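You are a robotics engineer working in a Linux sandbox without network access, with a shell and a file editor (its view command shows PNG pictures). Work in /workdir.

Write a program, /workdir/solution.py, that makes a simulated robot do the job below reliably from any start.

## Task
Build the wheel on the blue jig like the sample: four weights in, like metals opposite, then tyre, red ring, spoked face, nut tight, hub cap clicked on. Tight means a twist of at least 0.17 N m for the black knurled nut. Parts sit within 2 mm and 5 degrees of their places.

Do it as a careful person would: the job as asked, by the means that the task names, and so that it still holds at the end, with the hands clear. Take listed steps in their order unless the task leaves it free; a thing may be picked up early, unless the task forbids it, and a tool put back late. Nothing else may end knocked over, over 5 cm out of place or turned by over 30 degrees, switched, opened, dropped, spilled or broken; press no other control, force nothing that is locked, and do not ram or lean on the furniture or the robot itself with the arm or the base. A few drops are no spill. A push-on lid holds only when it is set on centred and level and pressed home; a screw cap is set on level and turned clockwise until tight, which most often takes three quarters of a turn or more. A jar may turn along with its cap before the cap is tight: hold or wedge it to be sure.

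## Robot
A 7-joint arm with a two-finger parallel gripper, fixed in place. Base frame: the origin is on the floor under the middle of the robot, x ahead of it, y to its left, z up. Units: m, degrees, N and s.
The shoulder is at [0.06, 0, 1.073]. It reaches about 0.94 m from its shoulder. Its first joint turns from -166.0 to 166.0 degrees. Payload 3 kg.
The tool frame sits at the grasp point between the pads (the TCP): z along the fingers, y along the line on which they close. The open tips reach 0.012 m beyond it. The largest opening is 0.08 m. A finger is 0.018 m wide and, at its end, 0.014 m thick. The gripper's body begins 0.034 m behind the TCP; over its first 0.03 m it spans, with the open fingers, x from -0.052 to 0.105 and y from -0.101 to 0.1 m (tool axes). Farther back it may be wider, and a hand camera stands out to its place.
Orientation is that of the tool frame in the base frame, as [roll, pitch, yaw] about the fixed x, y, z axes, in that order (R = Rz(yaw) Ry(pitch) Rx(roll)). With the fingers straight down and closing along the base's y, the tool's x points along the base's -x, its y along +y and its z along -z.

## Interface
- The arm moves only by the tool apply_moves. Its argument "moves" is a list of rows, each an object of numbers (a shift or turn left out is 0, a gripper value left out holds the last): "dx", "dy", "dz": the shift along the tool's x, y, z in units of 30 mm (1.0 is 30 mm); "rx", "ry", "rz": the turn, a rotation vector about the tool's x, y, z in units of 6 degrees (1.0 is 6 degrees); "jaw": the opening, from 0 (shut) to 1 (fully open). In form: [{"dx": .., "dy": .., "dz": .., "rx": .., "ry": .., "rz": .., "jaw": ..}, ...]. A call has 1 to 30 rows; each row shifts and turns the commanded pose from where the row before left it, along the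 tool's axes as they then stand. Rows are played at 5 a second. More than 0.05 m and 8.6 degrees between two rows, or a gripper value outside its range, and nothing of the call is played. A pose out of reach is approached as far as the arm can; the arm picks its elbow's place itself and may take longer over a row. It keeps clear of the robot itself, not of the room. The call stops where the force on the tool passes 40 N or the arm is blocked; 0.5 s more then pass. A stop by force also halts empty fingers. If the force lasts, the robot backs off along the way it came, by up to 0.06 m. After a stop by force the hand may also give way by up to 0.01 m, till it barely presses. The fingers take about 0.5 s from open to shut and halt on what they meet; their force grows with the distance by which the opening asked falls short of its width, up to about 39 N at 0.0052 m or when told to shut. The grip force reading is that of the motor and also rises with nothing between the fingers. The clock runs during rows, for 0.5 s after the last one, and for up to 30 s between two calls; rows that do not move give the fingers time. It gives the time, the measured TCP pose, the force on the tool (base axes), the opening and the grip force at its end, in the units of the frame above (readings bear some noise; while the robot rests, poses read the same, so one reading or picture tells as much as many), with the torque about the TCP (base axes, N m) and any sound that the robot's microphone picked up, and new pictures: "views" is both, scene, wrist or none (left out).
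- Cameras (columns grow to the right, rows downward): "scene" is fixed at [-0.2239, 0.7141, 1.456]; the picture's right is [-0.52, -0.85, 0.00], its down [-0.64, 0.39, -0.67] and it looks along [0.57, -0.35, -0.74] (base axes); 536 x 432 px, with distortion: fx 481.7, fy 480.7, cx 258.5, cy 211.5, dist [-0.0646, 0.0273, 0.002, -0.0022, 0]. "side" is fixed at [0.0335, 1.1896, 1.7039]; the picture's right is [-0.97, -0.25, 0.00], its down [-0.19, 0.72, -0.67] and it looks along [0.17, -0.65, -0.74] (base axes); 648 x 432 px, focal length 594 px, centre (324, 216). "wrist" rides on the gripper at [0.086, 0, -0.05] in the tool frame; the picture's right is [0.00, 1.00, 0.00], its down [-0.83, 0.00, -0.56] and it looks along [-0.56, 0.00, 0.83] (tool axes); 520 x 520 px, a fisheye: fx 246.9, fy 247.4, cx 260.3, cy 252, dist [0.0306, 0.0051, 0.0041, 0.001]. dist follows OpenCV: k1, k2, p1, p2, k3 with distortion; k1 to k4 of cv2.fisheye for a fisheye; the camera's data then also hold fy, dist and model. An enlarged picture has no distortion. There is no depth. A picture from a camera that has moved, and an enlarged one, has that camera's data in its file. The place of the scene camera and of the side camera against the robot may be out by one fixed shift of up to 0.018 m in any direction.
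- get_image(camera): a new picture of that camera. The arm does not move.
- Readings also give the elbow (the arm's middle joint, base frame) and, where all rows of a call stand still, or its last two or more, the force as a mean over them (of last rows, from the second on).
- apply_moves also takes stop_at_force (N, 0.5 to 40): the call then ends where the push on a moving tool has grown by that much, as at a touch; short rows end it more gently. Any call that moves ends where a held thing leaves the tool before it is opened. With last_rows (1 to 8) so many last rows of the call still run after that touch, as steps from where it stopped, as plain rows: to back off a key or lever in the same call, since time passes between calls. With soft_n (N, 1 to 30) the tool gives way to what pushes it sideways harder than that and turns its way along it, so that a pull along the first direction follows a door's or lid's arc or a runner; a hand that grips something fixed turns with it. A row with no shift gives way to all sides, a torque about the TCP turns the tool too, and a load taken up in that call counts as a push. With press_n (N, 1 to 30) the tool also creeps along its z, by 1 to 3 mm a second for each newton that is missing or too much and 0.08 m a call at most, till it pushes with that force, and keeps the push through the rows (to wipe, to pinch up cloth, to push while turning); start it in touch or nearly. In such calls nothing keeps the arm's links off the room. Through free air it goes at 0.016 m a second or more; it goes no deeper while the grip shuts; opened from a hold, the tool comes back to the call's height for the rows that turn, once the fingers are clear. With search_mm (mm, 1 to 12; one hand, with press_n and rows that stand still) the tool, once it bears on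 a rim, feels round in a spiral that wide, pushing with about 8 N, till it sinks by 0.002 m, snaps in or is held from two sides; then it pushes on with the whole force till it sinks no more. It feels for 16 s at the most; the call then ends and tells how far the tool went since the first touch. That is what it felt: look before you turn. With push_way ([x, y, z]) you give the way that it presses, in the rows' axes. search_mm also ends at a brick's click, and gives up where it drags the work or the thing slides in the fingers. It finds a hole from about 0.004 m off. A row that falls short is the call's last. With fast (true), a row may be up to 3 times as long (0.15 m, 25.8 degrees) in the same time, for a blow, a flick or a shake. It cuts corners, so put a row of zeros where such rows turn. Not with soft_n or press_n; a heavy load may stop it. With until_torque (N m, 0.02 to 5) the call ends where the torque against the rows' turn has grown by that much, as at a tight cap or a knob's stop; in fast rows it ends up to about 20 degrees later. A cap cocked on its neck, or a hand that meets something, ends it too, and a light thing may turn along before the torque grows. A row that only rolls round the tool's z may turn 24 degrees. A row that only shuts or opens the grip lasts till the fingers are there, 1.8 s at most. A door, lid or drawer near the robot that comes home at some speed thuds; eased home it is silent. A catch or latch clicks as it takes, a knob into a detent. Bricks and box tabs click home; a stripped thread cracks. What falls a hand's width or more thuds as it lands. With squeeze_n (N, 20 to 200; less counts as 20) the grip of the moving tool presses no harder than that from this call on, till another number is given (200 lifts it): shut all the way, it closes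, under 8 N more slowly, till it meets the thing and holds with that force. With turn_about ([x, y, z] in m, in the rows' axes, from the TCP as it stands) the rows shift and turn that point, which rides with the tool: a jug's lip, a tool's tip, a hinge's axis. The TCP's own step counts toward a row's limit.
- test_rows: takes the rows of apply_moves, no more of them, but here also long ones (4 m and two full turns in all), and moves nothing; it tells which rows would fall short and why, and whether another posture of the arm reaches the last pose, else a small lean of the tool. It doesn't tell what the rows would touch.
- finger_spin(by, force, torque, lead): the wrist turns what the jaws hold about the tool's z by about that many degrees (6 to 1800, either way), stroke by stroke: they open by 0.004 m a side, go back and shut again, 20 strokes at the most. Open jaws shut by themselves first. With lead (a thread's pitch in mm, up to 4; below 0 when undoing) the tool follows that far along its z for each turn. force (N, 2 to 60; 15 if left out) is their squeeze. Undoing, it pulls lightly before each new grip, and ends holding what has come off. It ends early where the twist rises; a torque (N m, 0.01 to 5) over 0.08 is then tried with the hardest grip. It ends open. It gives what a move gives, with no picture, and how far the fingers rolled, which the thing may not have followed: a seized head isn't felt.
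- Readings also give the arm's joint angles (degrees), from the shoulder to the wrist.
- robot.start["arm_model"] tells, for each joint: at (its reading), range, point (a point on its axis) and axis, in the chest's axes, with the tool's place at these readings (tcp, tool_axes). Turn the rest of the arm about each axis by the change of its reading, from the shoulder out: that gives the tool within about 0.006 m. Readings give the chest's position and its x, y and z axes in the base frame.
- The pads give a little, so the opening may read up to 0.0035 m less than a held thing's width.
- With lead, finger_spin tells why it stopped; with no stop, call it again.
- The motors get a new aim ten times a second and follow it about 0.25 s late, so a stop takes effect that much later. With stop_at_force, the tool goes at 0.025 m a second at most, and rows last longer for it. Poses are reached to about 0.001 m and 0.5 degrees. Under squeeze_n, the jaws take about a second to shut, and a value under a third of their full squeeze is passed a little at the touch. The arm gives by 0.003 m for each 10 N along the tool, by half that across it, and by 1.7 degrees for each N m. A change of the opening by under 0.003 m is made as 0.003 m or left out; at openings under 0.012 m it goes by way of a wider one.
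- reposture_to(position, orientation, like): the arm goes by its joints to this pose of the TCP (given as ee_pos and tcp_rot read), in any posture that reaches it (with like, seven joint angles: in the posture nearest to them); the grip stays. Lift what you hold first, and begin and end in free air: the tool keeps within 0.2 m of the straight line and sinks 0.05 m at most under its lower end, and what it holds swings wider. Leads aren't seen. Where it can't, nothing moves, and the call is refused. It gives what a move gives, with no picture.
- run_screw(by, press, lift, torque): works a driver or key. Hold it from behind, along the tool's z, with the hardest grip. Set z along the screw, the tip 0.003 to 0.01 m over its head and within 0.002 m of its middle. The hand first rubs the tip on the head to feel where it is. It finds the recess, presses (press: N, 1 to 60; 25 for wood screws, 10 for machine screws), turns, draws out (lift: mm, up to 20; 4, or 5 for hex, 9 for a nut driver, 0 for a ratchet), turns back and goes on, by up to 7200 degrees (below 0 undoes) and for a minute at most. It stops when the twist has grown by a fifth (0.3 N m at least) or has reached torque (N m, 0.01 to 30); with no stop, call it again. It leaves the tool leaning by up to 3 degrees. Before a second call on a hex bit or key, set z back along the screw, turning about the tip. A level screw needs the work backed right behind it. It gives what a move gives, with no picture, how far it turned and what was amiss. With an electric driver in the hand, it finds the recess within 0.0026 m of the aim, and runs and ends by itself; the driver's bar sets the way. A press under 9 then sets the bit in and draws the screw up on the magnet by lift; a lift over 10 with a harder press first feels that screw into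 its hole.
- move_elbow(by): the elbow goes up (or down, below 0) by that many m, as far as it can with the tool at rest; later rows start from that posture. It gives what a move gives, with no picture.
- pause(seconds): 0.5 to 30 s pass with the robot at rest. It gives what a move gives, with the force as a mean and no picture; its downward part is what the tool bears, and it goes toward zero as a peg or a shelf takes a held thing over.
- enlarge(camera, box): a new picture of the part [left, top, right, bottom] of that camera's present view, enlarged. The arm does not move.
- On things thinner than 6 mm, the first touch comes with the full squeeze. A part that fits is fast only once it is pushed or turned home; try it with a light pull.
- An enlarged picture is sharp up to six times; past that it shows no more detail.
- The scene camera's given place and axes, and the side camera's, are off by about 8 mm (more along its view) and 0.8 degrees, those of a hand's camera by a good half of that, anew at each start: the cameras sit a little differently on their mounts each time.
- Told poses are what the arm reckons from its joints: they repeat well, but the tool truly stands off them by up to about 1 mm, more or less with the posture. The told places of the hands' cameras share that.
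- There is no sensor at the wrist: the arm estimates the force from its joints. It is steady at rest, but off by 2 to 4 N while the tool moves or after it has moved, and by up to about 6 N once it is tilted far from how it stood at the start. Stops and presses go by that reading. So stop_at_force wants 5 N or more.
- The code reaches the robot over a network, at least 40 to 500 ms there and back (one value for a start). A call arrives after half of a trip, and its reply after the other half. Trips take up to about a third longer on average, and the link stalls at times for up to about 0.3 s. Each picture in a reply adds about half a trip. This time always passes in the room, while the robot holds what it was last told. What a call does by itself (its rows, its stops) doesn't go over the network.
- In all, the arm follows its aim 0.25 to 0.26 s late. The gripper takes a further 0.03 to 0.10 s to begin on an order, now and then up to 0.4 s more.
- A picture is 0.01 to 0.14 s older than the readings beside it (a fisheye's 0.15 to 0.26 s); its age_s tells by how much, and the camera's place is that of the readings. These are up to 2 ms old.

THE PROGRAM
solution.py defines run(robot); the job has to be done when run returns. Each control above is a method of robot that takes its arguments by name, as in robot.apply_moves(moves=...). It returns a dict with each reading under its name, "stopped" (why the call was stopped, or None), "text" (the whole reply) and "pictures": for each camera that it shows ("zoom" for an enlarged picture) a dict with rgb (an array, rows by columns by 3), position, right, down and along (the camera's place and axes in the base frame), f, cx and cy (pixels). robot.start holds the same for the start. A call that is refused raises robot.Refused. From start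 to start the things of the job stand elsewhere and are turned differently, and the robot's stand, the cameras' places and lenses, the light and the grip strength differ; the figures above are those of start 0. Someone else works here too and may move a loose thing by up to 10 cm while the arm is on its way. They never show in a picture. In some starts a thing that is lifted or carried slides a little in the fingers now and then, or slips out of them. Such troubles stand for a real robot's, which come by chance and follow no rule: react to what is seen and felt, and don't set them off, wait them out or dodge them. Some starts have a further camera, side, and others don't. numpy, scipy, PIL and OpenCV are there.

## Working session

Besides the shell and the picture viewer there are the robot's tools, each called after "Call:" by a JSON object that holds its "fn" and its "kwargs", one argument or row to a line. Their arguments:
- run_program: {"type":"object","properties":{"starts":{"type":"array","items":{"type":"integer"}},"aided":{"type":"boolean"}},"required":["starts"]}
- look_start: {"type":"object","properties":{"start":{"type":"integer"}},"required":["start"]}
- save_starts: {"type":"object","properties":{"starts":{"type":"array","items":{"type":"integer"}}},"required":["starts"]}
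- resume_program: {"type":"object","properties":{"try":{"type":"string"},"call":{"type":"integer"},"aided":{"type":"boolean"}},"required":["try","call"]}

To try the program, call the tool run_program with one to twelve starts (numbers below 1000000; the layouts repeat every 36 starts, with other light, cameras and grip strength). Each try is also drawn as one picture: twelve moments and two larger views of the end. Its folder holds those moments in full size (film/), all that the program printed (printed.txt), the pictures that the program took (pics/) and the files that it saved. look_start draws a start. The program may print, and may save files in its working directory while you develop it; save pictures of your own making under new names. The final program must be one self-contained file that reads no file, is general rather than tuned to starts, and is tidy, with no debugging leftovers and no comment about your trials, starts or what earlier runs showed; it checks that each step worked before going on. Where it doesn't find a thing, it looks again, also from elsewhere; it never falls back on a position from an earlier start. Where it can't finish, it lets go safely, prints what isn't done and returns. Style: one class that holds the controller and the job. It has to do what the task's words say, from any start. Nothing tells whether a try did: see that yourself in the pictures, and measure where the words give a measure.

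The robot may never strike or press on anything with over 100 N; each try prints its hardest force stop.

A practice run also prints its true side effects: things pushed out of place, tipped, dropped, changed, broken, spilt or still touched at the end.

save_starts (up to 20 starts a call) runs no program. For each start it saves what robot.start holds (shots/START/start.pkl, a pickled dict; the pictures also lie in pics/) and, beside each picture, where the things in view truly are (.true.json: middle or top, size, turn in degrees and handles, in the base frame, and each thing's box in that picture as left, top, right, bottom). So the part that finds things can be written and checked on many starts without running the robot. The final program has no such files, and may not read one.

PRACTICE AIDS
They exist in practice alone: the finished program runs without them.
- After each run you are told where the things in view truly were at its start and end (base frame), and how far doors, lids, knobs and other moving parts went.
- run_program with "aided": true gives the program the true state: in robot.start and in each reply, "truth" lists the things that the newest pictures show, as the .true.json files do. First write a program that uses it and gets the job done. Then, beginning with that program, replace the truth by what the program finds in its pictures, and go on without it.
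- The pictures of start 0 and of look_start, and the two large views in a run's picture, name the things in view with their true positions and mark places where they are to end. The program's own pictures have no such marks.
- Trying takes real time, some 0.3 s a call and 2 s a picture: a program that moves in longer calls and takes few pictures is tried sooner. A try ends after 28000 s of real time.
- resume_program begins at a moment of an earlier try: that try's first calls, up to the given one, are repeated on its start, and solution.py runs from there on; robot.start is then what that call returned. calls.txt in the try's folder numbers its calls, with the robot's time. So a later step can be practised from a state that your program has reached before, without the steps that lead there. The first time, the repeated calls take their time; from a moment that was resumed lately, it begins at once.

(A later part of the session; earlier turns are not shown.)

```bash
cd /workdir && ls && wc -l src/* && cat runs/022_*/log.txt | head -200
```

```text
dv.py
e1.py
e2.py
e3.py
e4.py
e5.py
e6.py
lg.sh
lib.py
mk.sh
mont.py
pics
runs
shots
solution.py
src
start0
t1.py
t10.py
t11.py
t12.py
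t13.py
t14.py
t15.py
t16.py
t2.py
t20.py
t21.py
t22.py
t23.py
t24.py
t25.py
t26.py
t27.py
t3.py
t4.py
t5.py
t6.py
t7.py
t8.py
t9.py
tmp
  176 src/a_geo.py
  205 src/b_vis.py
  158 src/c_map.py
   91 src/d1.py
   10 src/d2.py
  111 src/d_plan.py
   51 src/dev.py
  587 src/e_job.py
  111 src/geo.py
   18 src/x_exp.py
   88 src/z_dev.py
   89 src/z_exp.py
    4 src/z_run.py
   48 src/z_slip.py
 1747 total
brass EVENT the brass weight slipped out of the fingers 1.4 tool-g [ 1. -0. 50.] now [-7. 16. -7.] 90
brass 16 [ 0. -0. 15.] 0.0105 | (array([-0., -1., 15.]), 1, 74.0, 0.0105) | (array([-0., -1., 15.]), 1, 74.0, 0.0105)
steel 33 [ 0. -0. 15.] 0.0105 | (array([ 0., -0., 13.]), 0, 163.0, 0.0105) | (array([ 1.,  0., 14.]), 0, 162.0, 0.0105)
steel 50 [ 0. -0. 15.] 0.0105 | (array([ 0., -0., 15.]), 1, 17.0, 0.0105) | (array([ 0., -0., 15.]), 1, 17.0, 0.0105)
tyre 68 [-0. 35. 19.] 0.0235 | (array([-0., 35., 23.]), 2, 0.0, 0.0231) | (array([ 0., 36., 23.]), 1, 1.0, 0.0231)
ring 87 [ 0. -0. 11.] 0.0561 | (array([-0., -1., 11.]), 0, -74.0, 0.0561) | (array([-1., -1., 11.]), 0, -74.0, 0.0561)
face 105 [ 0. -0. 11.] 0.0486 | (array([-1., -1., 10.]), 0, -101.0, 0.0486) | (array([-1., -0., 11.]), 0, -93.0, 0.0483)
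nut 124 [ 0. -0.  7.] 0.0238 | (array([ 0., -1.,  8.]), 0, 106.0, 0.0238) | (array([ 1., -0.,  8.]), 0, 106.0, 0.0238)
cap 143 [ 0. -0. 10.] 0.019 | (array([-0.,  0.,  9.]), 0, -118.0, 0.019) | (array([-0.,  0.,  8.]), 0, -118.0, 0.019)
grip 155.1
brass 7 [ 0. -0. 15.] 0.0109 | (array([-1.,  0., 16.]), 1, -170.0, 0.0109) | (array([-1.,  1., 15.]), 0, -170.0, 0.0109)
brass 26 [ 0. -0. 15.] 0.0109 | (array([-1.,  0., 15.]), 0, 58.0, 0.0109) | (array([-1.,  0., 14.]), 0, 58.0, 0.0109)
steel 46 [ 0. -0. 15.] 0.0109 | (array([-0.,  0., 15.]), 0, -132.0, 0.0109) | (array([ 0., -0., 14.]), 0, -132.0, 0.0106)
steel 66 [ 0. -0. 15.] 0.0109 | (array([ 2.,  0., 15.]), 0, 95.0, 0.0109) | (array([ 1.,  0., 16.]), 0, 95.0, 0.0109)
tyre 85 [-0. 35. 19.] 0.0243 | (array([-1., 36., 19.]), 1, -14.0, 0.0243) | (array([ 0., 36., 19.]), 1, -13.0, 0.0243)
ring 104 [ 0. -0. 11.] 0.057 | (array([ 0.,  0., 11.]), 0, -57.0, 0.057) | (array([ 0.,  0., 11.]), 0, -56.0, 0.057)
face 124 [ 0. -0. 11.] 0.049 | (array([-1.,  1., 10.]), 1, 179.0, 0.049) | (array([-1.,  1., 10.]), 1, 179.0, 0.049)
nut 143 [ 0. -0.  7.] 0.0237 | (array([-0., -0.,  7.]), 0, 33.0, 0.0237) | (array([-0.,  0.,  8.]), 0, 34.0, 0.0237)
cap 162 [ 0. -0. 10.] 0.0189 | (array([-1.,  1.,  9.]), 0, 27.0, 0.0189) | (array([-0., -0.,  9.]), 1, 28.0, 0.0189)
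grip 175.5
brass 6 [ 0. -0. 15.] 0.0108 | (array([ 0., -1., 15.]), 0, -51.0, 0.0108) | (array([-0., -1., 15.]), 0, -51.0, 0.0106)
brass 24 [ 0. -0. 15.] 0.0106 | (array([ 0., -1., 16.]), 0, -14.0, 0.0106) | (array([ 0., -1., 15.]), 0, -14.0, 0.0106)
steel 41 [ 0. -0. 15.] 0.0108 | (array([-0., -1., 15.]), 0, 15.0, 0.0108) | (array([-0., -1., 16.]), 1, 15.0, 0.0108)
steel 58 [ 0. -0. 15.] 0.0108 | (array([-1., -1., 14.]), 1, -136.0, 0.0108) | (array([-1., -0., 14.]), 1, -135.0, 0.0108)
tyre 76 [ -0. -35.  19.] 0.024 | (array([ -1., -37.,  18.]), 0, -62.0, 0.024) | (array([ -1., -37.,  19.]), 0, -61.0, 0.024)
ring 95 [ 0. -0. 11.] 0.0566 | (array([ 0., -1.,  9.]), 0, -92.0, 0.0566) | (array([ 0., -1., 10.]), 1, -92.0, 0.0566)
face 112 [ 0. -0. 11.] 0.0487 | (array([ 1., -1., 10.]), 0, -42.0, 0.0487) | (array([ 1., -1.,  9.]), 1, -42.0, 0.0487)
nut 131 [ 0. -0.  7.] 0.024 | (array([-0., -0.,  8.]), 0, 106.0, 0.024) | (array([0., 0., 7.]), 0, 106.0, 0.024)
cap 148 [ 0. -0. 10.] 0.019 | (array([-0., -1.,  8.]), 0, -149.0, 0.019) | (array([ 1., -1.,  9.]), 0, -149.0, 0.019)
grip 160.0
brass 7 [ 0. -0. 15.] 0.0109 | (array([ 1., -0., 15.]), 0, 15.0, 0.0109) | (array([ 1., -0., 14.]), 0, 14.0, 0.0109)
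brass 25 [ 0. -0. 15.] 0.0109 | (array([ 1.,  0., 14.]), 1, 166.0, 0.0109) | (array([ 1.,  0., 15.]), 1, 166.0, 0.0109)
steel 42 [ 0. -0. 15.] 0.0109 | (array([-0.,  0., 16.]), 0, -7.0, 0.0109) | (array([ 0., -0., 15.]), 0, -7.0, 0.0109)
steel 59 [ 0. -0. 15.] 0.0109 | (array([ 1.,  0., 15.]), 0, -42.0, 0.0109) | (array([ 0.,  0., 15.]), 0, -42.0, 0.0109)
tyre 76 [-0. 35. 19.] 0.0242 | (array([-0., 36., 19.]), 1, -8.0, 0.0242) | (array([-1., 35., 19.]), 1, -8.0, 0.0242)
ring 94 [ 0. -0. 11.] 0.0564 | (array([ 1.,  0., 11.]), 1, 90.0, 0.0564) | (array([ 0., -0., 11.]), 1, 90.0, 0.0564)
face 112 [ 0. -0. 11.] 0.0484 | (array([-1.,  0., 10.]), 0, -10.0, 0.0484) | (array([-1.,  0., 10.]), 0, -10.0, 0.0484)
cap 132 [ 0. -0. 10.] 0.0192 | (array([-1., -0.,  9.]), 0, -119.0, 0.0192) | (array([-1.,  0.,  9.]), 1, -119.0, 0.0192)
grip 143.8
brass 7 [ 0. -0. 15.] 0.0108 | (array([-1.,  0., 15.]), 0, 58.0, 0.0108) | (array([-1., -0., 14.]), 0, 57.0, 0.0108)
brass 24 [ 0. -0. 15.] 0.0105 | (array([-0., -0., 15.]), 1, 133.0, 0.0105) | (array([ 0., -0., 14.]), 0, 133.0, 0.0105)
steel 41 [ 0. -0. 15.] 0.0108 | (array([ 1., -0., 15.]), 1, 161.0, 0.0108) | (array([ 0., -0., 15.]), 1, 161.0, 0.0108)
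steel 57 [ 0. -0. 15.] 0.0108 | (array([-0.,  0., 15.]), 1, 111.0, 0.0108) | (array([-1., -0., 15.]), 1, 111.0, 0.0108)
tyre 74 [ -0. -35.  19.] 0.024 | (array([  0., -35.,  19.]), 0, -8.0, 0.024) | (array([ -1., -35.,  18.]), 0, -7.0, 0.024)
ring 92 [ 0. -0. 11.] 0.0567 | (array([-1.,  0., 11.]), 0, -90.0, 0.0567) | (array([-1., -0., 11.]), 1, -90.0, 0.0567)
face 110 [ 0. -0. 11.] 0.0486 | (array([-0., -0., 10.]), 1, -168.0, 0.0486) | (array([-0.,  0., 10.]), 1, -168.0, 0.0486)
nut 127 [ 0. -0.  7.] 0.0235 | (array([ 1., -0.,  9.]), 1, 147.0, 0.0235) | (array([ 2., -1., 10.]), 1, 147.0, 0.0232)
cap 147 [ 0. -0. 10.] 0.0189 | (array([ 2., -0., 10.]), 0, -75.0, 0.0189) | (array([1., 0., 9.]), 0, -75.0, 0.0189)
grip 158.7
brass 7 [ 0. -0. 15.] 0.0106 | (array([-1., -0., 15.]), 0, 54.0, 0.0106) | (array([-1., -0., 14.]), 0, 53.0, 0.0106)
brass 23 [ 0. -0. 15.] 0.0106 | (array([-1., -1., 15.]), 1, -129.0, 0.0106) | (array([-2., -0., 14.]), 1, -129.0, 0.0106)
steel 40 [ 0. -0. 15.] 0.0106 | (array([-0., -0., 14.]), 1, -26.0, 0.0106) | (array([-0., -0., 15.]), 1, -26.0, 0.0106)
steel 56 [ 0. -0. 15.] 0.0106 | (array([-1.,  0., 23.]), 3, -45.0, 0.0106) | (array([-0.,  1., 23.]), 3, -45.0, 0.0106)
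tyre 74 [ -0. -35.  19.] 0.0239 | (array([ -0., -35.,  19.]), 1, 1.0, 0.0239) | (array([ -0., -35.,  18.]), 0, 2.0, 0.0239)
ring 91 [ 0. -0. 11.] 0.0566 | (array([-0., -0., 11.]), 1, -112.0, 0.0566) | (array([-0., -0., 10.]), 1, -111.0, 0.0566)
face 107 [ 0. -0. 11.] 0.049 | (array([ 1., -0., 10.]), 0, 173.0, 0.049) | (array([ 2., -1., 10.]), 0, 173.0, 0.049)
cap 123 [ 0. -0. 10.] 0.019 | (array([ 0., -1.,  9.]), 0, -81.0, 0.019) | (array([ 0., -1.,  8.]), 0, -81.0, 0.019)
grip 134.2
brass 7 [ 0. -0. 15.] 0.0108 | (array([ 0.,  1., 17.]), 1, 143.0, 0.0108) | (array([-0.,  1., 16.]), 0, 144.0, 0.0108)
brass 24 [ 0. -0. 15.] 0.0105 | (array([ 0.,  0., 15.]), 0, -106.0, 0.0105) | (array([ 0., -0., 14.]), 0, -106.0, 0.0105)
steel 40 [ 0. -0. 15.] 0.0108 | (array([-0.,  0., 15.]), 0, -97.0, 0.0108) | (array([ 0.,  0., 15.]), 0, -97.0, 0.0108)
steel 56 [ 0. -0. 15.] 0.0108 | (array([ 0., -0., 16.]), 1, 169.0, 0.0108) | (array([ 0.,  0., 17.]), 0, 170.0, 0.0108)
tyre 73 [ -0. -35.  19.] 0.0243 | (array([ -1., -35.,  18.]), 0, -1.0, 0.0243) | (array([ -1., -35.,  18.]), 0, 0.0, 0.0243)
ring 90 [ 0. -0. 11.] 0.0567 | (array([ 1.,  1., 10.]), 0, -121.0, 0.0567) | (array([ 1.,  0., 11.]), 0, -121.0, 0.0567)
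face moved
cap 108 [ 0. -0. 10.] 0.0189 | (array([0., 0., 9.]), 0, -70.0, 0.0189) | (array([0., 0., 9.]), 0, -70.0, 0.0189)
grip 119.3
brass 6 [ 0. -0. 15.] 0.0105 | (array([ 1.,  1., 16.]), 0, -10.0, 0.0105) | (array([ 2.,  1., 17.]), 0, -9.0, 0.0105)
brass 24 [ 0. -0. 15.] 0.0109 | (array([ 0.,  1., 15.]), 1, -48.0, 0.0109) | (array([ 0.,  1., 16.]), 1, -47.0, 0.0109)
steel 42 [ 0. -0. 15.] 0.0109 | (array([ 0., -0., 15.]), 0, 116.0, 0.0109) | (array([ 0.,  1., 16.]), 0, 146.0, 0.0109)
steel 60 [ 0. -0. 15.] 0.0105 | (array([ 0.,  1., 15.]), 0, 82.0, 0.0105) | (array([-0.,  1., 15.]), 0, 82.0, 0.0105)
tyre 78 [ 0. 35. 19.] 0.0239 | (array([-0., 36., 19.]), 1, -30.0, 0.0236) | (array([-0., 35., 19.]), 1, -30.0, 0.0236)
ring 96 [ 0. -0. 11.] 0.0561 | (array([ 0.,  1., 15.]), 0, 84.0, 0.0558) | (array([ 0.,  0., 15.]), 0, 83.0, 0.0558)
face 114 [ 0. -0. 11.] 0.0487 | (array([-1.,  0., 10.]), 1, -134.0, 0.0487) | (array([-1.,  1., 10.]), 1, -134.0, 0.0487)
nut 133 [ 0. -0.  7.] 0.0236 | (array([-0.,  1.,  7.]), 0, 66.0, 0.0236) | (array([-1.,  1.,  6.]), 1, 66.0, 0.0236)
cap 151 [ 0. -0. 10.] 0.0189 | (array([0., 1., 9.]), 0, 32.0, 0.0189) | (array([1., 1., 9.]), 1, 32.0, 0.0189)
grip 163.4
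brass 8 [ 0. -0. 15.] 0.0107 | (array([-0.,  0., 15.]), 0, -22.0, 0.0107) | (array([-0.,  0., 14.]), 1, -22.0, 0.0107)
brass 26 [ 0. -0. 15.] 0.0107 | (array([ 0., -1., 15.]), 0, -23.0, 0.0107) | (array([ 1., -0., 15.]), 0, -23.0, 0.0107)
steel 44 [ 0. -0. 15.] 0.0107 | (array([ 0., -0., 15.]), 0, 64.0, 0.0107) | (array([-0.,  0., 16.]), 1, 64.0, 0.0107)
steel 62 [ 0. -0. 15.] 0.0107 | (array([ 0.,  0., 15.]), 1, -134.0, 0.0107) | (array([ 1., -0., 16.]), 1, -133.0, 0.0107)
tyre EVENT the tyre slipped out of the fingers 1.2 tool-g [ 0. -1. 50.] now [1. 0. 0.] 0
ring 92 [ 0. -0. 11.] 0.056 | (array([ 2., -1., 10.]), 1, 13.0, 0.056) | (array([ 2., -0., 10.]), 0, 13.0, 0.056)
face 110 [ 0. -0. 11.] 0.0487 | (array([-0., -1., 10.]), 1, 4.0, 0.0487) | (array([-0., -0., 10.]), 1, 4.0, 0.0487)
nut 129 [ 0. -0.  7.] 0.0241 | (array([-0., -0.,  7.]), 0, 123.0, 0.0241) | (array([-0.,  0.,  7.]), 1, 124.0, 0.0241)
cap 147 [ 0. -0. 10.] 0.0188 | (array([-0., -0.,  9.]), 0, -138.0, 0.0188) | (array([-1., -0.,  8.]), 0, -138.0, 0.0188)
grip 159.8
brass 8 [ 0. -0. 15.] 0.0105 | (array([ 2., -0., 15.]), 0, 70.0, 0.0105) | (array([ 1., -0., 15.]), 0, 70.0, 0.0105)
brass 26 [ 0. -0. 15.] 0.0107 | (array([-0., -1., 15.]), 1, -95.0, 0.0107) | (array([-0., -1., 15.]), 1, -95.0, 0.0107)
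steel 44 [ 0. -0. 15.] 0.0107 | (array([ 1., -1., 15.]), 0, 137.0, 0.0107) | (array([ 1., -1., 14.]), 0, 137.0, 0.0107)
steel 61 [ 0. -0. 15.] 0.0107 | (array([-1., -1., 15.]), 1, -10.0, 0.0107) | (array([-1., -1., 16.]), 1, -10.0, 0.0107)
tyre 78 [  0. -35.  19.] 0.0238 | (array([ -1., -36.,  18.]), 1, -80.0, 0.0238) | (array([ -1., -35.,  18.]), 0, -80.0, 0.0238)
ring 96 [ 0. -0. 11.] 0.056 | (array([ 1., -1., 11.]), 0, -8.0, 0.056) | (array([ 1., -1., 11.]), 0, -8.0, 0.056)
face 113 [ 0. -0. 11.] 0.0488 | (array([ 1., -1., 11.]), 0, 0.0, 0.0488) | (array([ 1., -1., 11.]), 0, 0.0, 0.0488)
nut 130 [ 0. -0.  7.] 0.024 | (array([-0., -1.,  7.]), 0, -37.0, 0.024) | (array([-1., -1.,  8.]), 0, -37.0, 0.024)
cap 146 [ 0. -0. 10.] 0.019 | (array([ 0., -1.,  8.]), 2, -160.0, 0.019) | (array([-0., -1.,  8.]), 2, -160.0, 0.019)
grip 158.4
brass 7 [ 0. -0. 15.] 0.0109 | (array([-0.,  0., 16.]), 0, 107.0, 0.0109) | (array([-1.,  0., 15.]), 0, 107.0, 0.0109)
brass 24 [ 0. -0. 15.] 0.0109 | (array([-0., -0., 15.]), 0, -120.0, 0.0109) | (array([ 0., -1., 15.]), 0, -120.0, 0.0109)
steel 42 [ 0. -0. 15.] 0.0108 | (array([ 0., -0., 14.]), 0, 117.0, 0.0108) | (array([-0.,  1., 14.]), 0, 117.0, 0.0108)
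steel EVENT the steel weight slipped out of the fingers 8.9 tool-g [ 0. -1. 26.] now [1. 0. 0.] 0
steel 59 [ 0. -0. 15.] 0.0109 | (array([ 1.,  0., 14.]), 0, 38.0, 0.0109) | (array([ 1., -0., 14.]), 0, 38.0, 0.0109)
tyre 75 [ 0. 35. 19.] 0.0239 | (array([ 0., 35., 19.]), 0, -90.0, 0.0239) | (array([-0., 36., 19.]), 1, -89.0, 0.0239)
ring 92 [ 0. -0. 11.] 0.0567 | (array([-0., -0., 11.]), 1, 8.0, 0.0567) | (array([ 0.,  0., 11.]), 0, 8.0, 0.0567)
face 110 [ 0. -0. 11.] 0.0491 | (array([-1., -1., 10.]), 0, -107.0, 0.0491) | (array([ 0., -0., 10.]), 1, -107.0, 0.0491)
nut 126 [ 0. -0.  7.] 0.0239 | (array([-0.,  0.,  7.]), 0, -158.0, 0.0239) | (array([0., 0., 6.]), 0, -158.0, 0.0239)
cap 143 [ 0. -0. 10.] 0.019 | (array([1., 0., 8.]), 0, 64.0, 0.019) | (array([0., 0., 8.]), 1, 64.0, 0.019)
grip 154.7
brass 8 [ 0. -0. 15.] 0.0108 | (array([-0., -1., 18.]), 3, 145.0, 0.0104) | (array([ 0., -1., 18.]), 3, 145.0, 0.0104)
brass 28 [ 0. -0. 15.] 0.0106 | (array([-1., -0., 15.]), 0, -21.0, 0.0106) | (array([-0., -0., 15.]), 0, -21.0, 0.0106)
steel 48 [ 0. -0. 15.] 0.0106 | (array([-0., -0., 15.]), 0, 151.0, 0.0106) | (array([-0., -0., 15.]), 0, 151.0, 0.0106)
tyre 69 [  0. -35.  19.] 0.024 | (array([ -0., -35.,  19.]), 0, 5.0, 0.024) | (array([ -0., -36.,  19.]), 0, 5.0, 0.024)
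ring EVENT the red ring slipped out of the fingers 7.9 tool-g [-0. -0. 50.] now [  4. -18.   0.] 0
face EVENT the spoked face slipped out of the fingers 3.1 tool-g [  56. -165.   86.] now [  37. -106.    0.] 0
nut 121 [ 0. -0.  7.] 0.0236 | (array([ 0., -1.,  7.]), 0, -93.0, 0.0236) | (array([-0., -0.,  7.]), 0, -93.0, 0.0236)
cap 141 [ 0. -0. 10.] 0.0188 | (array([ 1., -0.,  9.]), 0, -100.0, 0.0188) | (array([-0., -0.,  9.]), 0, -100.0, 0.0188)
grip 154.8
```

```bash
cd /workdir && cat src/a_geo.py src/b_vis.py
```

```text
from collections import namedtuple
from itertools import groupby, product
from types import SimpleNamespace

import cv2
import numpy as np
from scipy.optimize import least_squares
from scipy.spatial.transform import Rotation

MM = 0.001
UP = np.array([0.0, 0.0, 1.0])
BENCH = 0.75

# The arm: its shoulder and the lengths that decide its reach.
SHOULDER = np.array([0.06, 0.0, 1.073])
UPPER_ARM, FOREARM, WRIST_OFFSET, HAND_LENGTH = 0.3266, 0.3928, 0.088, 0.207

Pose = namedtuple("Pose", "at axes")
View = namedtuple("View", "picture at axes")
Shape = namedtuple("Shape", "circles walls solid radius height")


# ---------------------------------------------------------------- geometry

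def unit(v):
    return v / np.linalg.norm(v, axis=-1, keepdims=True)


def heading(degrees):
    a = np.radians(degrees)
    return np.stack([np.cos(a), np.sin(a), np.zeros_like(a)], -1)


def azimuth(v):
    return np.degrees(np.arctan2(v[..., 1], v[..., 0]))


def apart(a, b):
    """The distance between two places, seen from above."""
    return np.linalg.norm((a - b)[..., :2], axis=-1)


def turn(vector):
    """The rotation matrix of a rotation vector in degrees."""
    return Rotation.from_rotvec(np.asarray(vector, float), degrees=True).as_matrix()


def turn_between(a, b):
    """The rotation vector, in degrees along a's own axes, that takes the axes a to b."""
    return Rotation.from_matrix(a.T @ b).as_rotvec(degrees=True)


def upright(at, spin=0.0):
    return Pose(np.asarray(at, float), turn(spin * UP))


def tilt(pose):
    return float(np.degrees(np.arccos(np.clip(pose.axes[2, 2], -1.0, 1.0))))


def compose(a, b):
    return Pose(a.at + a.axes @ b.at, a.axes @ b.axes)


def inverse(a):
    return Pose(-a.at @ a.axes, a.axes.T)


def stacked(poses):
    """Many poses as one Pose of arrays."""
    return Pose(*map(np.array, zip(*poses)))


def pick(poses, index):
    return Pose(poses.at[index], poses.axes[index])


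def lifted(pose, by):
    return Pose(pose.at + by * UP, pose.axes)


def nudged(pose, step):
    """The pose shifted by step[:3] mm and turned by step[3:] degrees along its own axes."""
    return compose(pose, Pose(np.asarray(step[:3]) * MM, turn(step[3:])))


def bearing(p):
    return azimuth(p - SHOULDER)


def polar(angle, radius, z):
    return np.r_[(SHOULDER + radius * heading(angle))[:2], z]


def hand_axes(yaw, lean=0.0):
    """Fingers down, the camera's side toward yaw, the finger tips leaning that way."""
    return Rotation.from_euler("ZYX", [yaw, -lean, 180.0], degrees=True).as_matrix()


def yaw_and_lean(axes):
    yaw = np.arctan2(axes[..., 0, 1], -axes[..., 1, 1])
    return np.degrees(yaw), np.degrees(np.arctan2(axes[..., 2, 0], -axes[..., 2, 2]))


def swing(tool):
    """The hand's yaw as the last joint feels it: 180 has the camera on the robot's side."""
    return (yaw_and_lean(tool.axes)[0] - bearing(tool.at) - 46.0) % 360.0 + 46.0


def spare_reach(tool):
    """How much farther the arm could stretch with the tool at this pose."""
    fingers = tool.axes[..., 2]
    flange = tool.at - HAND_LENGTH * fingers - SHOULDER
    across = np.linalg.norm(np.cross(flange, fingers), axis=-1)
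    return UPPER_ARM + FOREARM - np.hypot(across - WRIST_OFFSET, (flange * fingers).sum(-1))


def within_reach(tool):
    """The pose, drawn in toward the robot until the arm can take it."""
    while spare_reach(tool) < 4 * MM and apart(tool.at, SHOULDER) > 0.4:
        tool = Pose(tool.at - MM * heading(bearing(tool.at)), tool.axes)
    return tool


# ---------------------------------------------------------------- the parts

def turned(*outlines, holes=(), spokes=(), ragged=np.inf):
    """A round part from its (radius, height) outlines in mm; spokes and edges past `ragged` aren't fitted."""
    solid = np.zeros((800, 600), np.uint8)
    circles, walls = list(holes), []
    for outline in (*outlines, *spokes):
        mirrored = [(r or -1, z) for r, z in outline]
        cv2.fillPoly(solid, [np.int32(np.round(np.array(mirrored) * 10)) + (0, 10)], 1)
    for outline in outlines:
        circles += [(0, 0, r, z) for r, z in outline if 0 < r < ragged]
        walls += [(r, low, high) for (r, low), (same, high) in zip(outline, outline[1:])
                  if r == same and high > low + 2 and r < ragged]
    radius, height = np.concatenate(outlines).max(0) * MM
    return Shape(circles, walls, cv2.erode(solid, np.ones((3, 3))) > 0, radius, height)


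POCKET_CIRCLE = 16.0
BARREL = turned([(0, 3), (29, 3), (29, 10), (24, 10), (24, 28), (23, 29), (7, 29), (7, 45), (4, 45),
                 (4, 65), (3, 66), (0, 66)],
                holes=[(*POCKET_CIRCLE * heading(a)[:2], 6.3, 29) for a in (0, 90, 180, 270)])
WEIGHT = turned([(0, 0), (5, 0), (6, 1), (6, 25), (5, 26), (0, 26)])
TYRE = turned([(25.8, 0), (42, 0), (44, 2), (44, 34), (42, 36), (25.8, 36), (24.3, 34.5), (24.3, 1.5)], ragged=40)
RING = turned([(21, 0), (23.8, 0), (23.8, 3.5), (29, 3.5), (29, 7.3), (28.4, 8), (21.6, 8), (21, 7.3)])
FACE = turned([(19, 0), (20.6, 0), (20.6, 3.7), (25, 3.7), (25, 8), (24.2, 9), (19, 9)],
              [(4.4, 0), (10, 0), (10, 8.6), (9.6, 9), (4.4, 9)], spokes=[[(9, 2), (20, 2), (20, 6), (9, 6)]])
NUT = turned([(4.3, 0), (12, 0), (12, 10), (7, 10), (7, 13.1), (6.6, 13.5), (4.3, 13.5)])
CAP = turned([(0, 0), (9.2, 0), (10, 1), (10, 9.5), (8.5, 11), (0, 11)])
FOOT = BENCH + 16 * MM
TOP_OF_BARREL = upright(29 * MM * UP)
HERE = upright(np.zeros(3))
LYING = Pose(np.array([-13.0, 0.0, 6.0]) * MM, turn((0, 90, 0)))

# In mm. Over the barrel's foot: where a part's underside meets the wheel, is let go and ends.
# On the part: how high the finger tips grip it, how far beside its axis, and how wide it is there.
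Kind = namedtuple("Kind", "name shape entry release seat tip side width")
KINDS = {
    "tyre": Kind("tyre", TYRE, 29.0, 20.0, 10.0, 25.0, 35.0, 25.0),
    "ring": Kind("red ring", RING, 46.0, 44.0, 42.2, 3.0, 0.0, 58.0),
    "face": Kind("spoked face", FACE, 66.0, 48.3, 45.7, 3.0, 0.0, 50.0),
    "nut": Kind("nut", NUT, 66.0, 62.0, 54.6, 2.2, 0.0, 24.5),
    "cap": Kind("hub cap", CAP, 68.1, 67.5, 64.6, 3.0, 0.0, 20.0),
    "brass": Kind("brass weight", WEIGHT, 29.0, 22.5, 15.0, 16.0, 0.0, 12.0),
    "steel": Kind("steel weight", WEIGHT, 29.0, 22.5, 15.0, 16.0, 0.0, 12.0),
}
ORDER = [("brass", POCKET_CIRCLE, 0), ("brass", -POCKET_CIRCLE, 0),
         ("steel", 0, POCKET_CIRCLE), ("steel", 0, -POCKET_CIRCLE),
         ("tyre", 0, 0), ("ring", 0, 0), ("face", 0, 0), ("nut", 0, 0), ("cap", 0, 0)]
THREAD_PITCH = 1.25
STROKE_STEP = 8
NUT_OPENING = 32 * MM
TIGHT = 0.17


# ---------------------------------------------------------------- pictures

def view_of(picture, mount=np.zeros(6)):
    """A picture with its camera's pose, corrected by the error of the camera's mount."""
    told = Rotation.from_matrix(np.stack([picture[k] for k in ("right", "down", "along")], 1))
    return View(picture, *nudged(Pose(np.asarray(picture["position"]), told.as_matrix()), mount))


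def project(view, points):
    lens = view.picture
    q = (points - view.at) @ view.axes
    k = lens.get("dist")
    if lens.get("model") == "fisheye":
        r = np.hypot(q[..., 0], q[..., 1]) + 1e-9
        t = np.arctan2(r, q[..., 2])
        s = t * t
        xy = q[..., :2] * (t * (1 + s * (k[0] + s * (k[1] + s * (k[2] + s * k[3])))) / r)[..., None]
    else:
        xy = q[..., :2] / np.maximum(q[..., 2:], 1e-6)
        if k is not None:
            s = np.minimum((xy * xy).sum(-1, keepdims=True), 1.0)
            xy = xy * (1 + s * (k[0] + s * k[1]))
    return (lens["cx"], lens["cy"]) + xy * (lens["f"], lens.get("fy", lens["f"]))


def in_frame(view, pixels):
    height, width = view.picture["rgb"].shape[:2]
    return ((pixels > 3) & (pixels < (width - 4, height - 4))).all(-1)


def sample(image, pixels):
    """The image's values at a two-dimensional array of pixels."""
    return cv2.remap(image, np.float32(pixels), None, cv2.INTER_LINEAR)


def is_inside(shape, pose, points):
    q = (points - pose.at) @ pose.axes / (0.1 * MM)
    rows = np.clip(np.int32(q[..., 2] + 10.5), 0, shape.solid.shape[0] - 1)
    columns = np.minimum(np.int32(np.hypot(q[..., 0], q[..., 1]) + 0.5), shape.solid.shape[1] - 1)
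    return shape.solid[rows, columns]


def finger_thickness(z):
    """In mm, at z mm along the tool."""
    return np.interp(-z, (-12, 6, 24, 34), (14, 15.5, 26, 26))


def is_finger(tool, opening, points):
    x, y, z = np.moveaxis((points - tool.at) @ tool.axes / MM, -1, 0)
    depth = np.abs(y) - opening / MM / 2
    return (np.abs(x) < 10) & (z < 13) & (depth > 0.3) & (depth < finger_thickness(z) + 1)


def edges_of(shape, eye):
    """Points on a shape's edges and on its outline as seen from `eye`, and the edges' directions."""
    points, ways = [], []
    for x, y, r, z in shape.circles:
        angles = np.linspace(0, 360, int(30 + 2.5 * r), endpoint=False)
        points.append((x, y, z) + r * heading(angles))
        ways.append(heading(angles + 90))
    for r, low, high in shape.walls:
        half = np.degrees(np.arccos(min(r * MM / np.hypot(*eye[:2]), 1.0)))
        heights = np.arange(low + 0.7, high - 0.5, 1.0)[:, None]
        for angle in azimuth(eye) + np.array([-half, half]):
            points.append(r * heading(angle) + heights * UP)
            ways.append(np.ones_like(heights) * UP)
    return np.concatenate(points) * MM, np.concatenate(ways)


def visible_edges(view, group, pose, is_screen):
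    """The edges that show of a group of (shape, pose within the group), in the group's axes."""
    points, ways = [], []
    for shape, place in group:
        whole = compose(pose, place)
        on, along = edges_of(shape, (view.at - whole.at) @ whole.axes)
        points.append(place.at + on @ place.axes.T)
        ways.append(along @ place.axes.T)
    points, ways = np.concatenate(points), np.concatenate(ways)
    world = pose.at + points @ pose.axes.T
    steps = np.r_[np.arange(0.4, 6, 0.4), np.arange(6, 75, 1.0)] * MM
    sights = unit(view.at - world)
    rays = world[:, None] + sights[:, None] * steps[:, None]
    hidden = is_screen(rays) | (np.abs((sights * (ways @ pose.axes.T)).sum(1, keepdims=True)) > 0.95)
    for shape, place in group:
        hidden |= is_inside(shape, compose(pose, place), rays)
    shown = ~hidden.any(1) & in_frame(view, project(view, world))
    return points[shown], ways[shown]


def edge_pixels(view, pose, points, ways):
    """Where edge points lie in the picture, and the normals of their edges there."""
    pixels = project(view, pose.at + points @ pose.axes.T)
    ahead = unit(project(view, pose.at + (points + 0.1 * MM * ways) @ pose.axes.T) - pixels)
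    return pixels, ahead[:, ::-1] * (1, -1)


def slopes(rgb, blur):
    """The colour gradients along the columns and rows, and the strength from which one counts."""
    soft = cv2.GaussianBlur(np.float32(rgb), (0, 0), blur)
    across, down = (cv2.Sobel(soft, cv2.CV_32F, *way, scale=0.125) for way in ((1, 0), (0, 1)))
    return across, down, (1.2 + 0.022 * soft.mean(-1)) / np.sqrt(blur)


def best_shift(field, pixels, normals, reach):
    """The shift in the picture that lays the most model edges on like-directed picture edges."""
    steps = np.arange(-int(reach / 2), int(reach / 2) + 1) * 2
    shifts = np.stack(np.meshgrid(steps, steps), -1).reshape(-1, 2)
    shifts = shifts[np.hypot(*shifts.T) <= reach]
    doubled = np.stack([normals[:, 0] ** 2 - normals[:, 1] ** 2, 2 * normals.prod(1)], -1)
    scores = np.concatenate([(sample(field, block[:, None] + pixels) * doubled).sum((1, 2))
                             for block in np.array_split(shifts, len(shifts) // 4000 + 1)])
    return shifts[scores.argmax()], scores.max() / (len(pixels) + 20)


def snap(gradients, pixels, normals, window):
    """For each edge point: how far along its normal the picture's edge lies, and how sure it is."""
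    offsets = np.arange(-window - 1, window + 1.1, 0.5)
    across, down, floor = (sample(g, pixels[:, None] + normals[:, None] * offsets[:, None]) for g in gradients)
    nx, ny = normals[:, 0, None, None], normals[:, 1, None, None]
    strength = np.linalg.norm(across * nx + down * ny, axis=-1)
    askew = np.linalg.norm(across * ny - down * nx, axis=-1)
    sure = np.clip(strength ** 2 - 3 * askew ** 2, 0, None) / (strength ** 2 + floor ** 2 + 1e-6)
    before, at, after = strength[:, :-2], strength[:, 1:-1], strength[:, 2:]
    peaks = (at >= before) & (at > after)
    merit = peaks * sure[:, 1:-1] * np.exp(-0.5 * (offsets[1:-1] / window) ** 2)
    best = np.arange(len(pixels)), merit.argmax(1)
    bend = np.maximum(2 * at[best] - before[best] - after[best], 1e-6)
    fine = np.clip(0.25 * (after[best] - before[best]) / bend, -0.25, 0.25)
    return offsets[1:-1][best[1]] + fine, (peaks * sure[:, 1:-1])[best]


def fit_pose(view, group, guesses, spread, reach, is_screen):
    """Lays a group's edges on the picture. Returns its pose and the share of its edges found.

    The search runs `reach` mm round each guess; `spread` tells how free the pose is along and
    about its own axes (mm, degrees); `is_screen` tells which points lie in something else.
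    """
    rgb, spread = view.picture["rgb"], np.maximum(spread, 1e-3)
    across, down, floor = slopes(rgb, 2.0)
    field = np.stack([(across ** 2 - down ** 2).sum(-1), 2 * (across * down).sum(-1)], -1)
    field /= ((across ** 2 + down ** 2).sum(-1) + floor ** 2)[..., None]
    scale = view.picture["f"] * MM / np.linalg.norm(guesses[0].at - view.at)
    ranked = []
    for guess in guesses:
        points, ways = visible_edges(view, group, guess, is_screen)
        if len(points) >= 15:
            pixels, normals = edge_pixels(view, guess, points, ways)
            ranked.append((*best_shift(field, pixels, normals, reach * scale), guess, points, ways))
    gradients, found = slopes(rgb, 1.0), [(guesses[0], 0.0)]
    for shift, _, guess, points, ways in sorted(ranked, key=lambda entry: -entry[1])[:3]:
        step = np.zeros(6)
        for window in (0, 6, 5, 4, 3, 2, 2, 1.5):
            pose = nudged(guess, step)
            if window in (6, 3):
                points, ways = visible_edges(view, group, pose, is_screen)
                if len(points) < 15:
                    break
            pixels, normals = edge_pixels(view, pose, points, ways)
            offsets, sure = snap(gradients, pixels, normals, window) if window else (normals @ shift, 1.0)
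            moved = [edge_pixels(view, nudged(guess, step + d), points, ways)[0] for d in 0.01 * np.eye(6)]
            jacobian = 100 * ((moved - pixels) * normals).sum(-1).T * spread
            change = np.zeros(6)
            for _ in range(6):
                misses = (offsets - jacobian @ change) / (0.4 * window or np.inf)
                weighted = jacobian.T * sure / (1 + misses ** 2) ** 2 * 100 / len(points)
                change = np.linalg.solve(weighted @ jacobian + np.eye(6), weighted @ offsets - step / spread)
            step = step + change * spread
        else:
            found.append((nudged(guess, step), float((sure * (np.abs(offsets) < 1.2)).mean())))
    return max(found, key=lambda entry: entry[1])


def fit_mount(sightings):
    """The camera's mount error that makes sightings (told view, pose seen) of one upright thing agree."""
    def misses(x):
        thing, rows = upright(x[6:9] * MM, x[9]), [x[:6] / (4, 4, 10, 1, 1, 1), [(x[8] - FOOT / MM) / 0.5]]
        for view, pose in sightings:
            camera = Pose(view.at, view.axes)
            seen = compose(nudged(camera, x[:6]), compose(inverse(camera), pose))
            twist = turn_between(thing.axes, seen.axes)
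            twist[2] = (twist[2] + 45) % 90 - 45
            rows += [(compose(seen, TOP_OF_BARREL).at - compose(thing, TOP_OF_BARREL).at) / (0.3 * MM), twist / 0.15]
        return np.concatenate(rows)

    first = sightings[0][1]
    x = least_squares(misses, np.r_[np.zeros(6), first.at / MM, azimuth(first.axes[:, 0])], loss="soft_l1")
    return x.x[:6], upright(x.x[6:9] * MM, x.x[9]), float(np.abs(x.fun[7:]).max())


def resting_place(shape, pose):
    """The point that a standing or lying part rests on."""
    if tilt(pose) < 45:
        return pose.at
    return pose.at + pose.axes[:, 2] * shape.height / 2 - shape.radius * UP


def settled(view, shape, pose):
    """A fitted pose set level, and slid along the line of sight onto the bench if it is that near."""
    place = resting_place(shape, pose)
    if abs(place[2] - BENCH) < 2.2 * MM:
        sight = place + min(shape.height, 2 * shape.radius) * UP - view.at
        place = place + sight / sight[2] * (BENCH - place[2])
    return upright(place) if tilt(pose) < 45 else compose(upright(place, azimuth(pose.axes[:, 2])), LYING)
```

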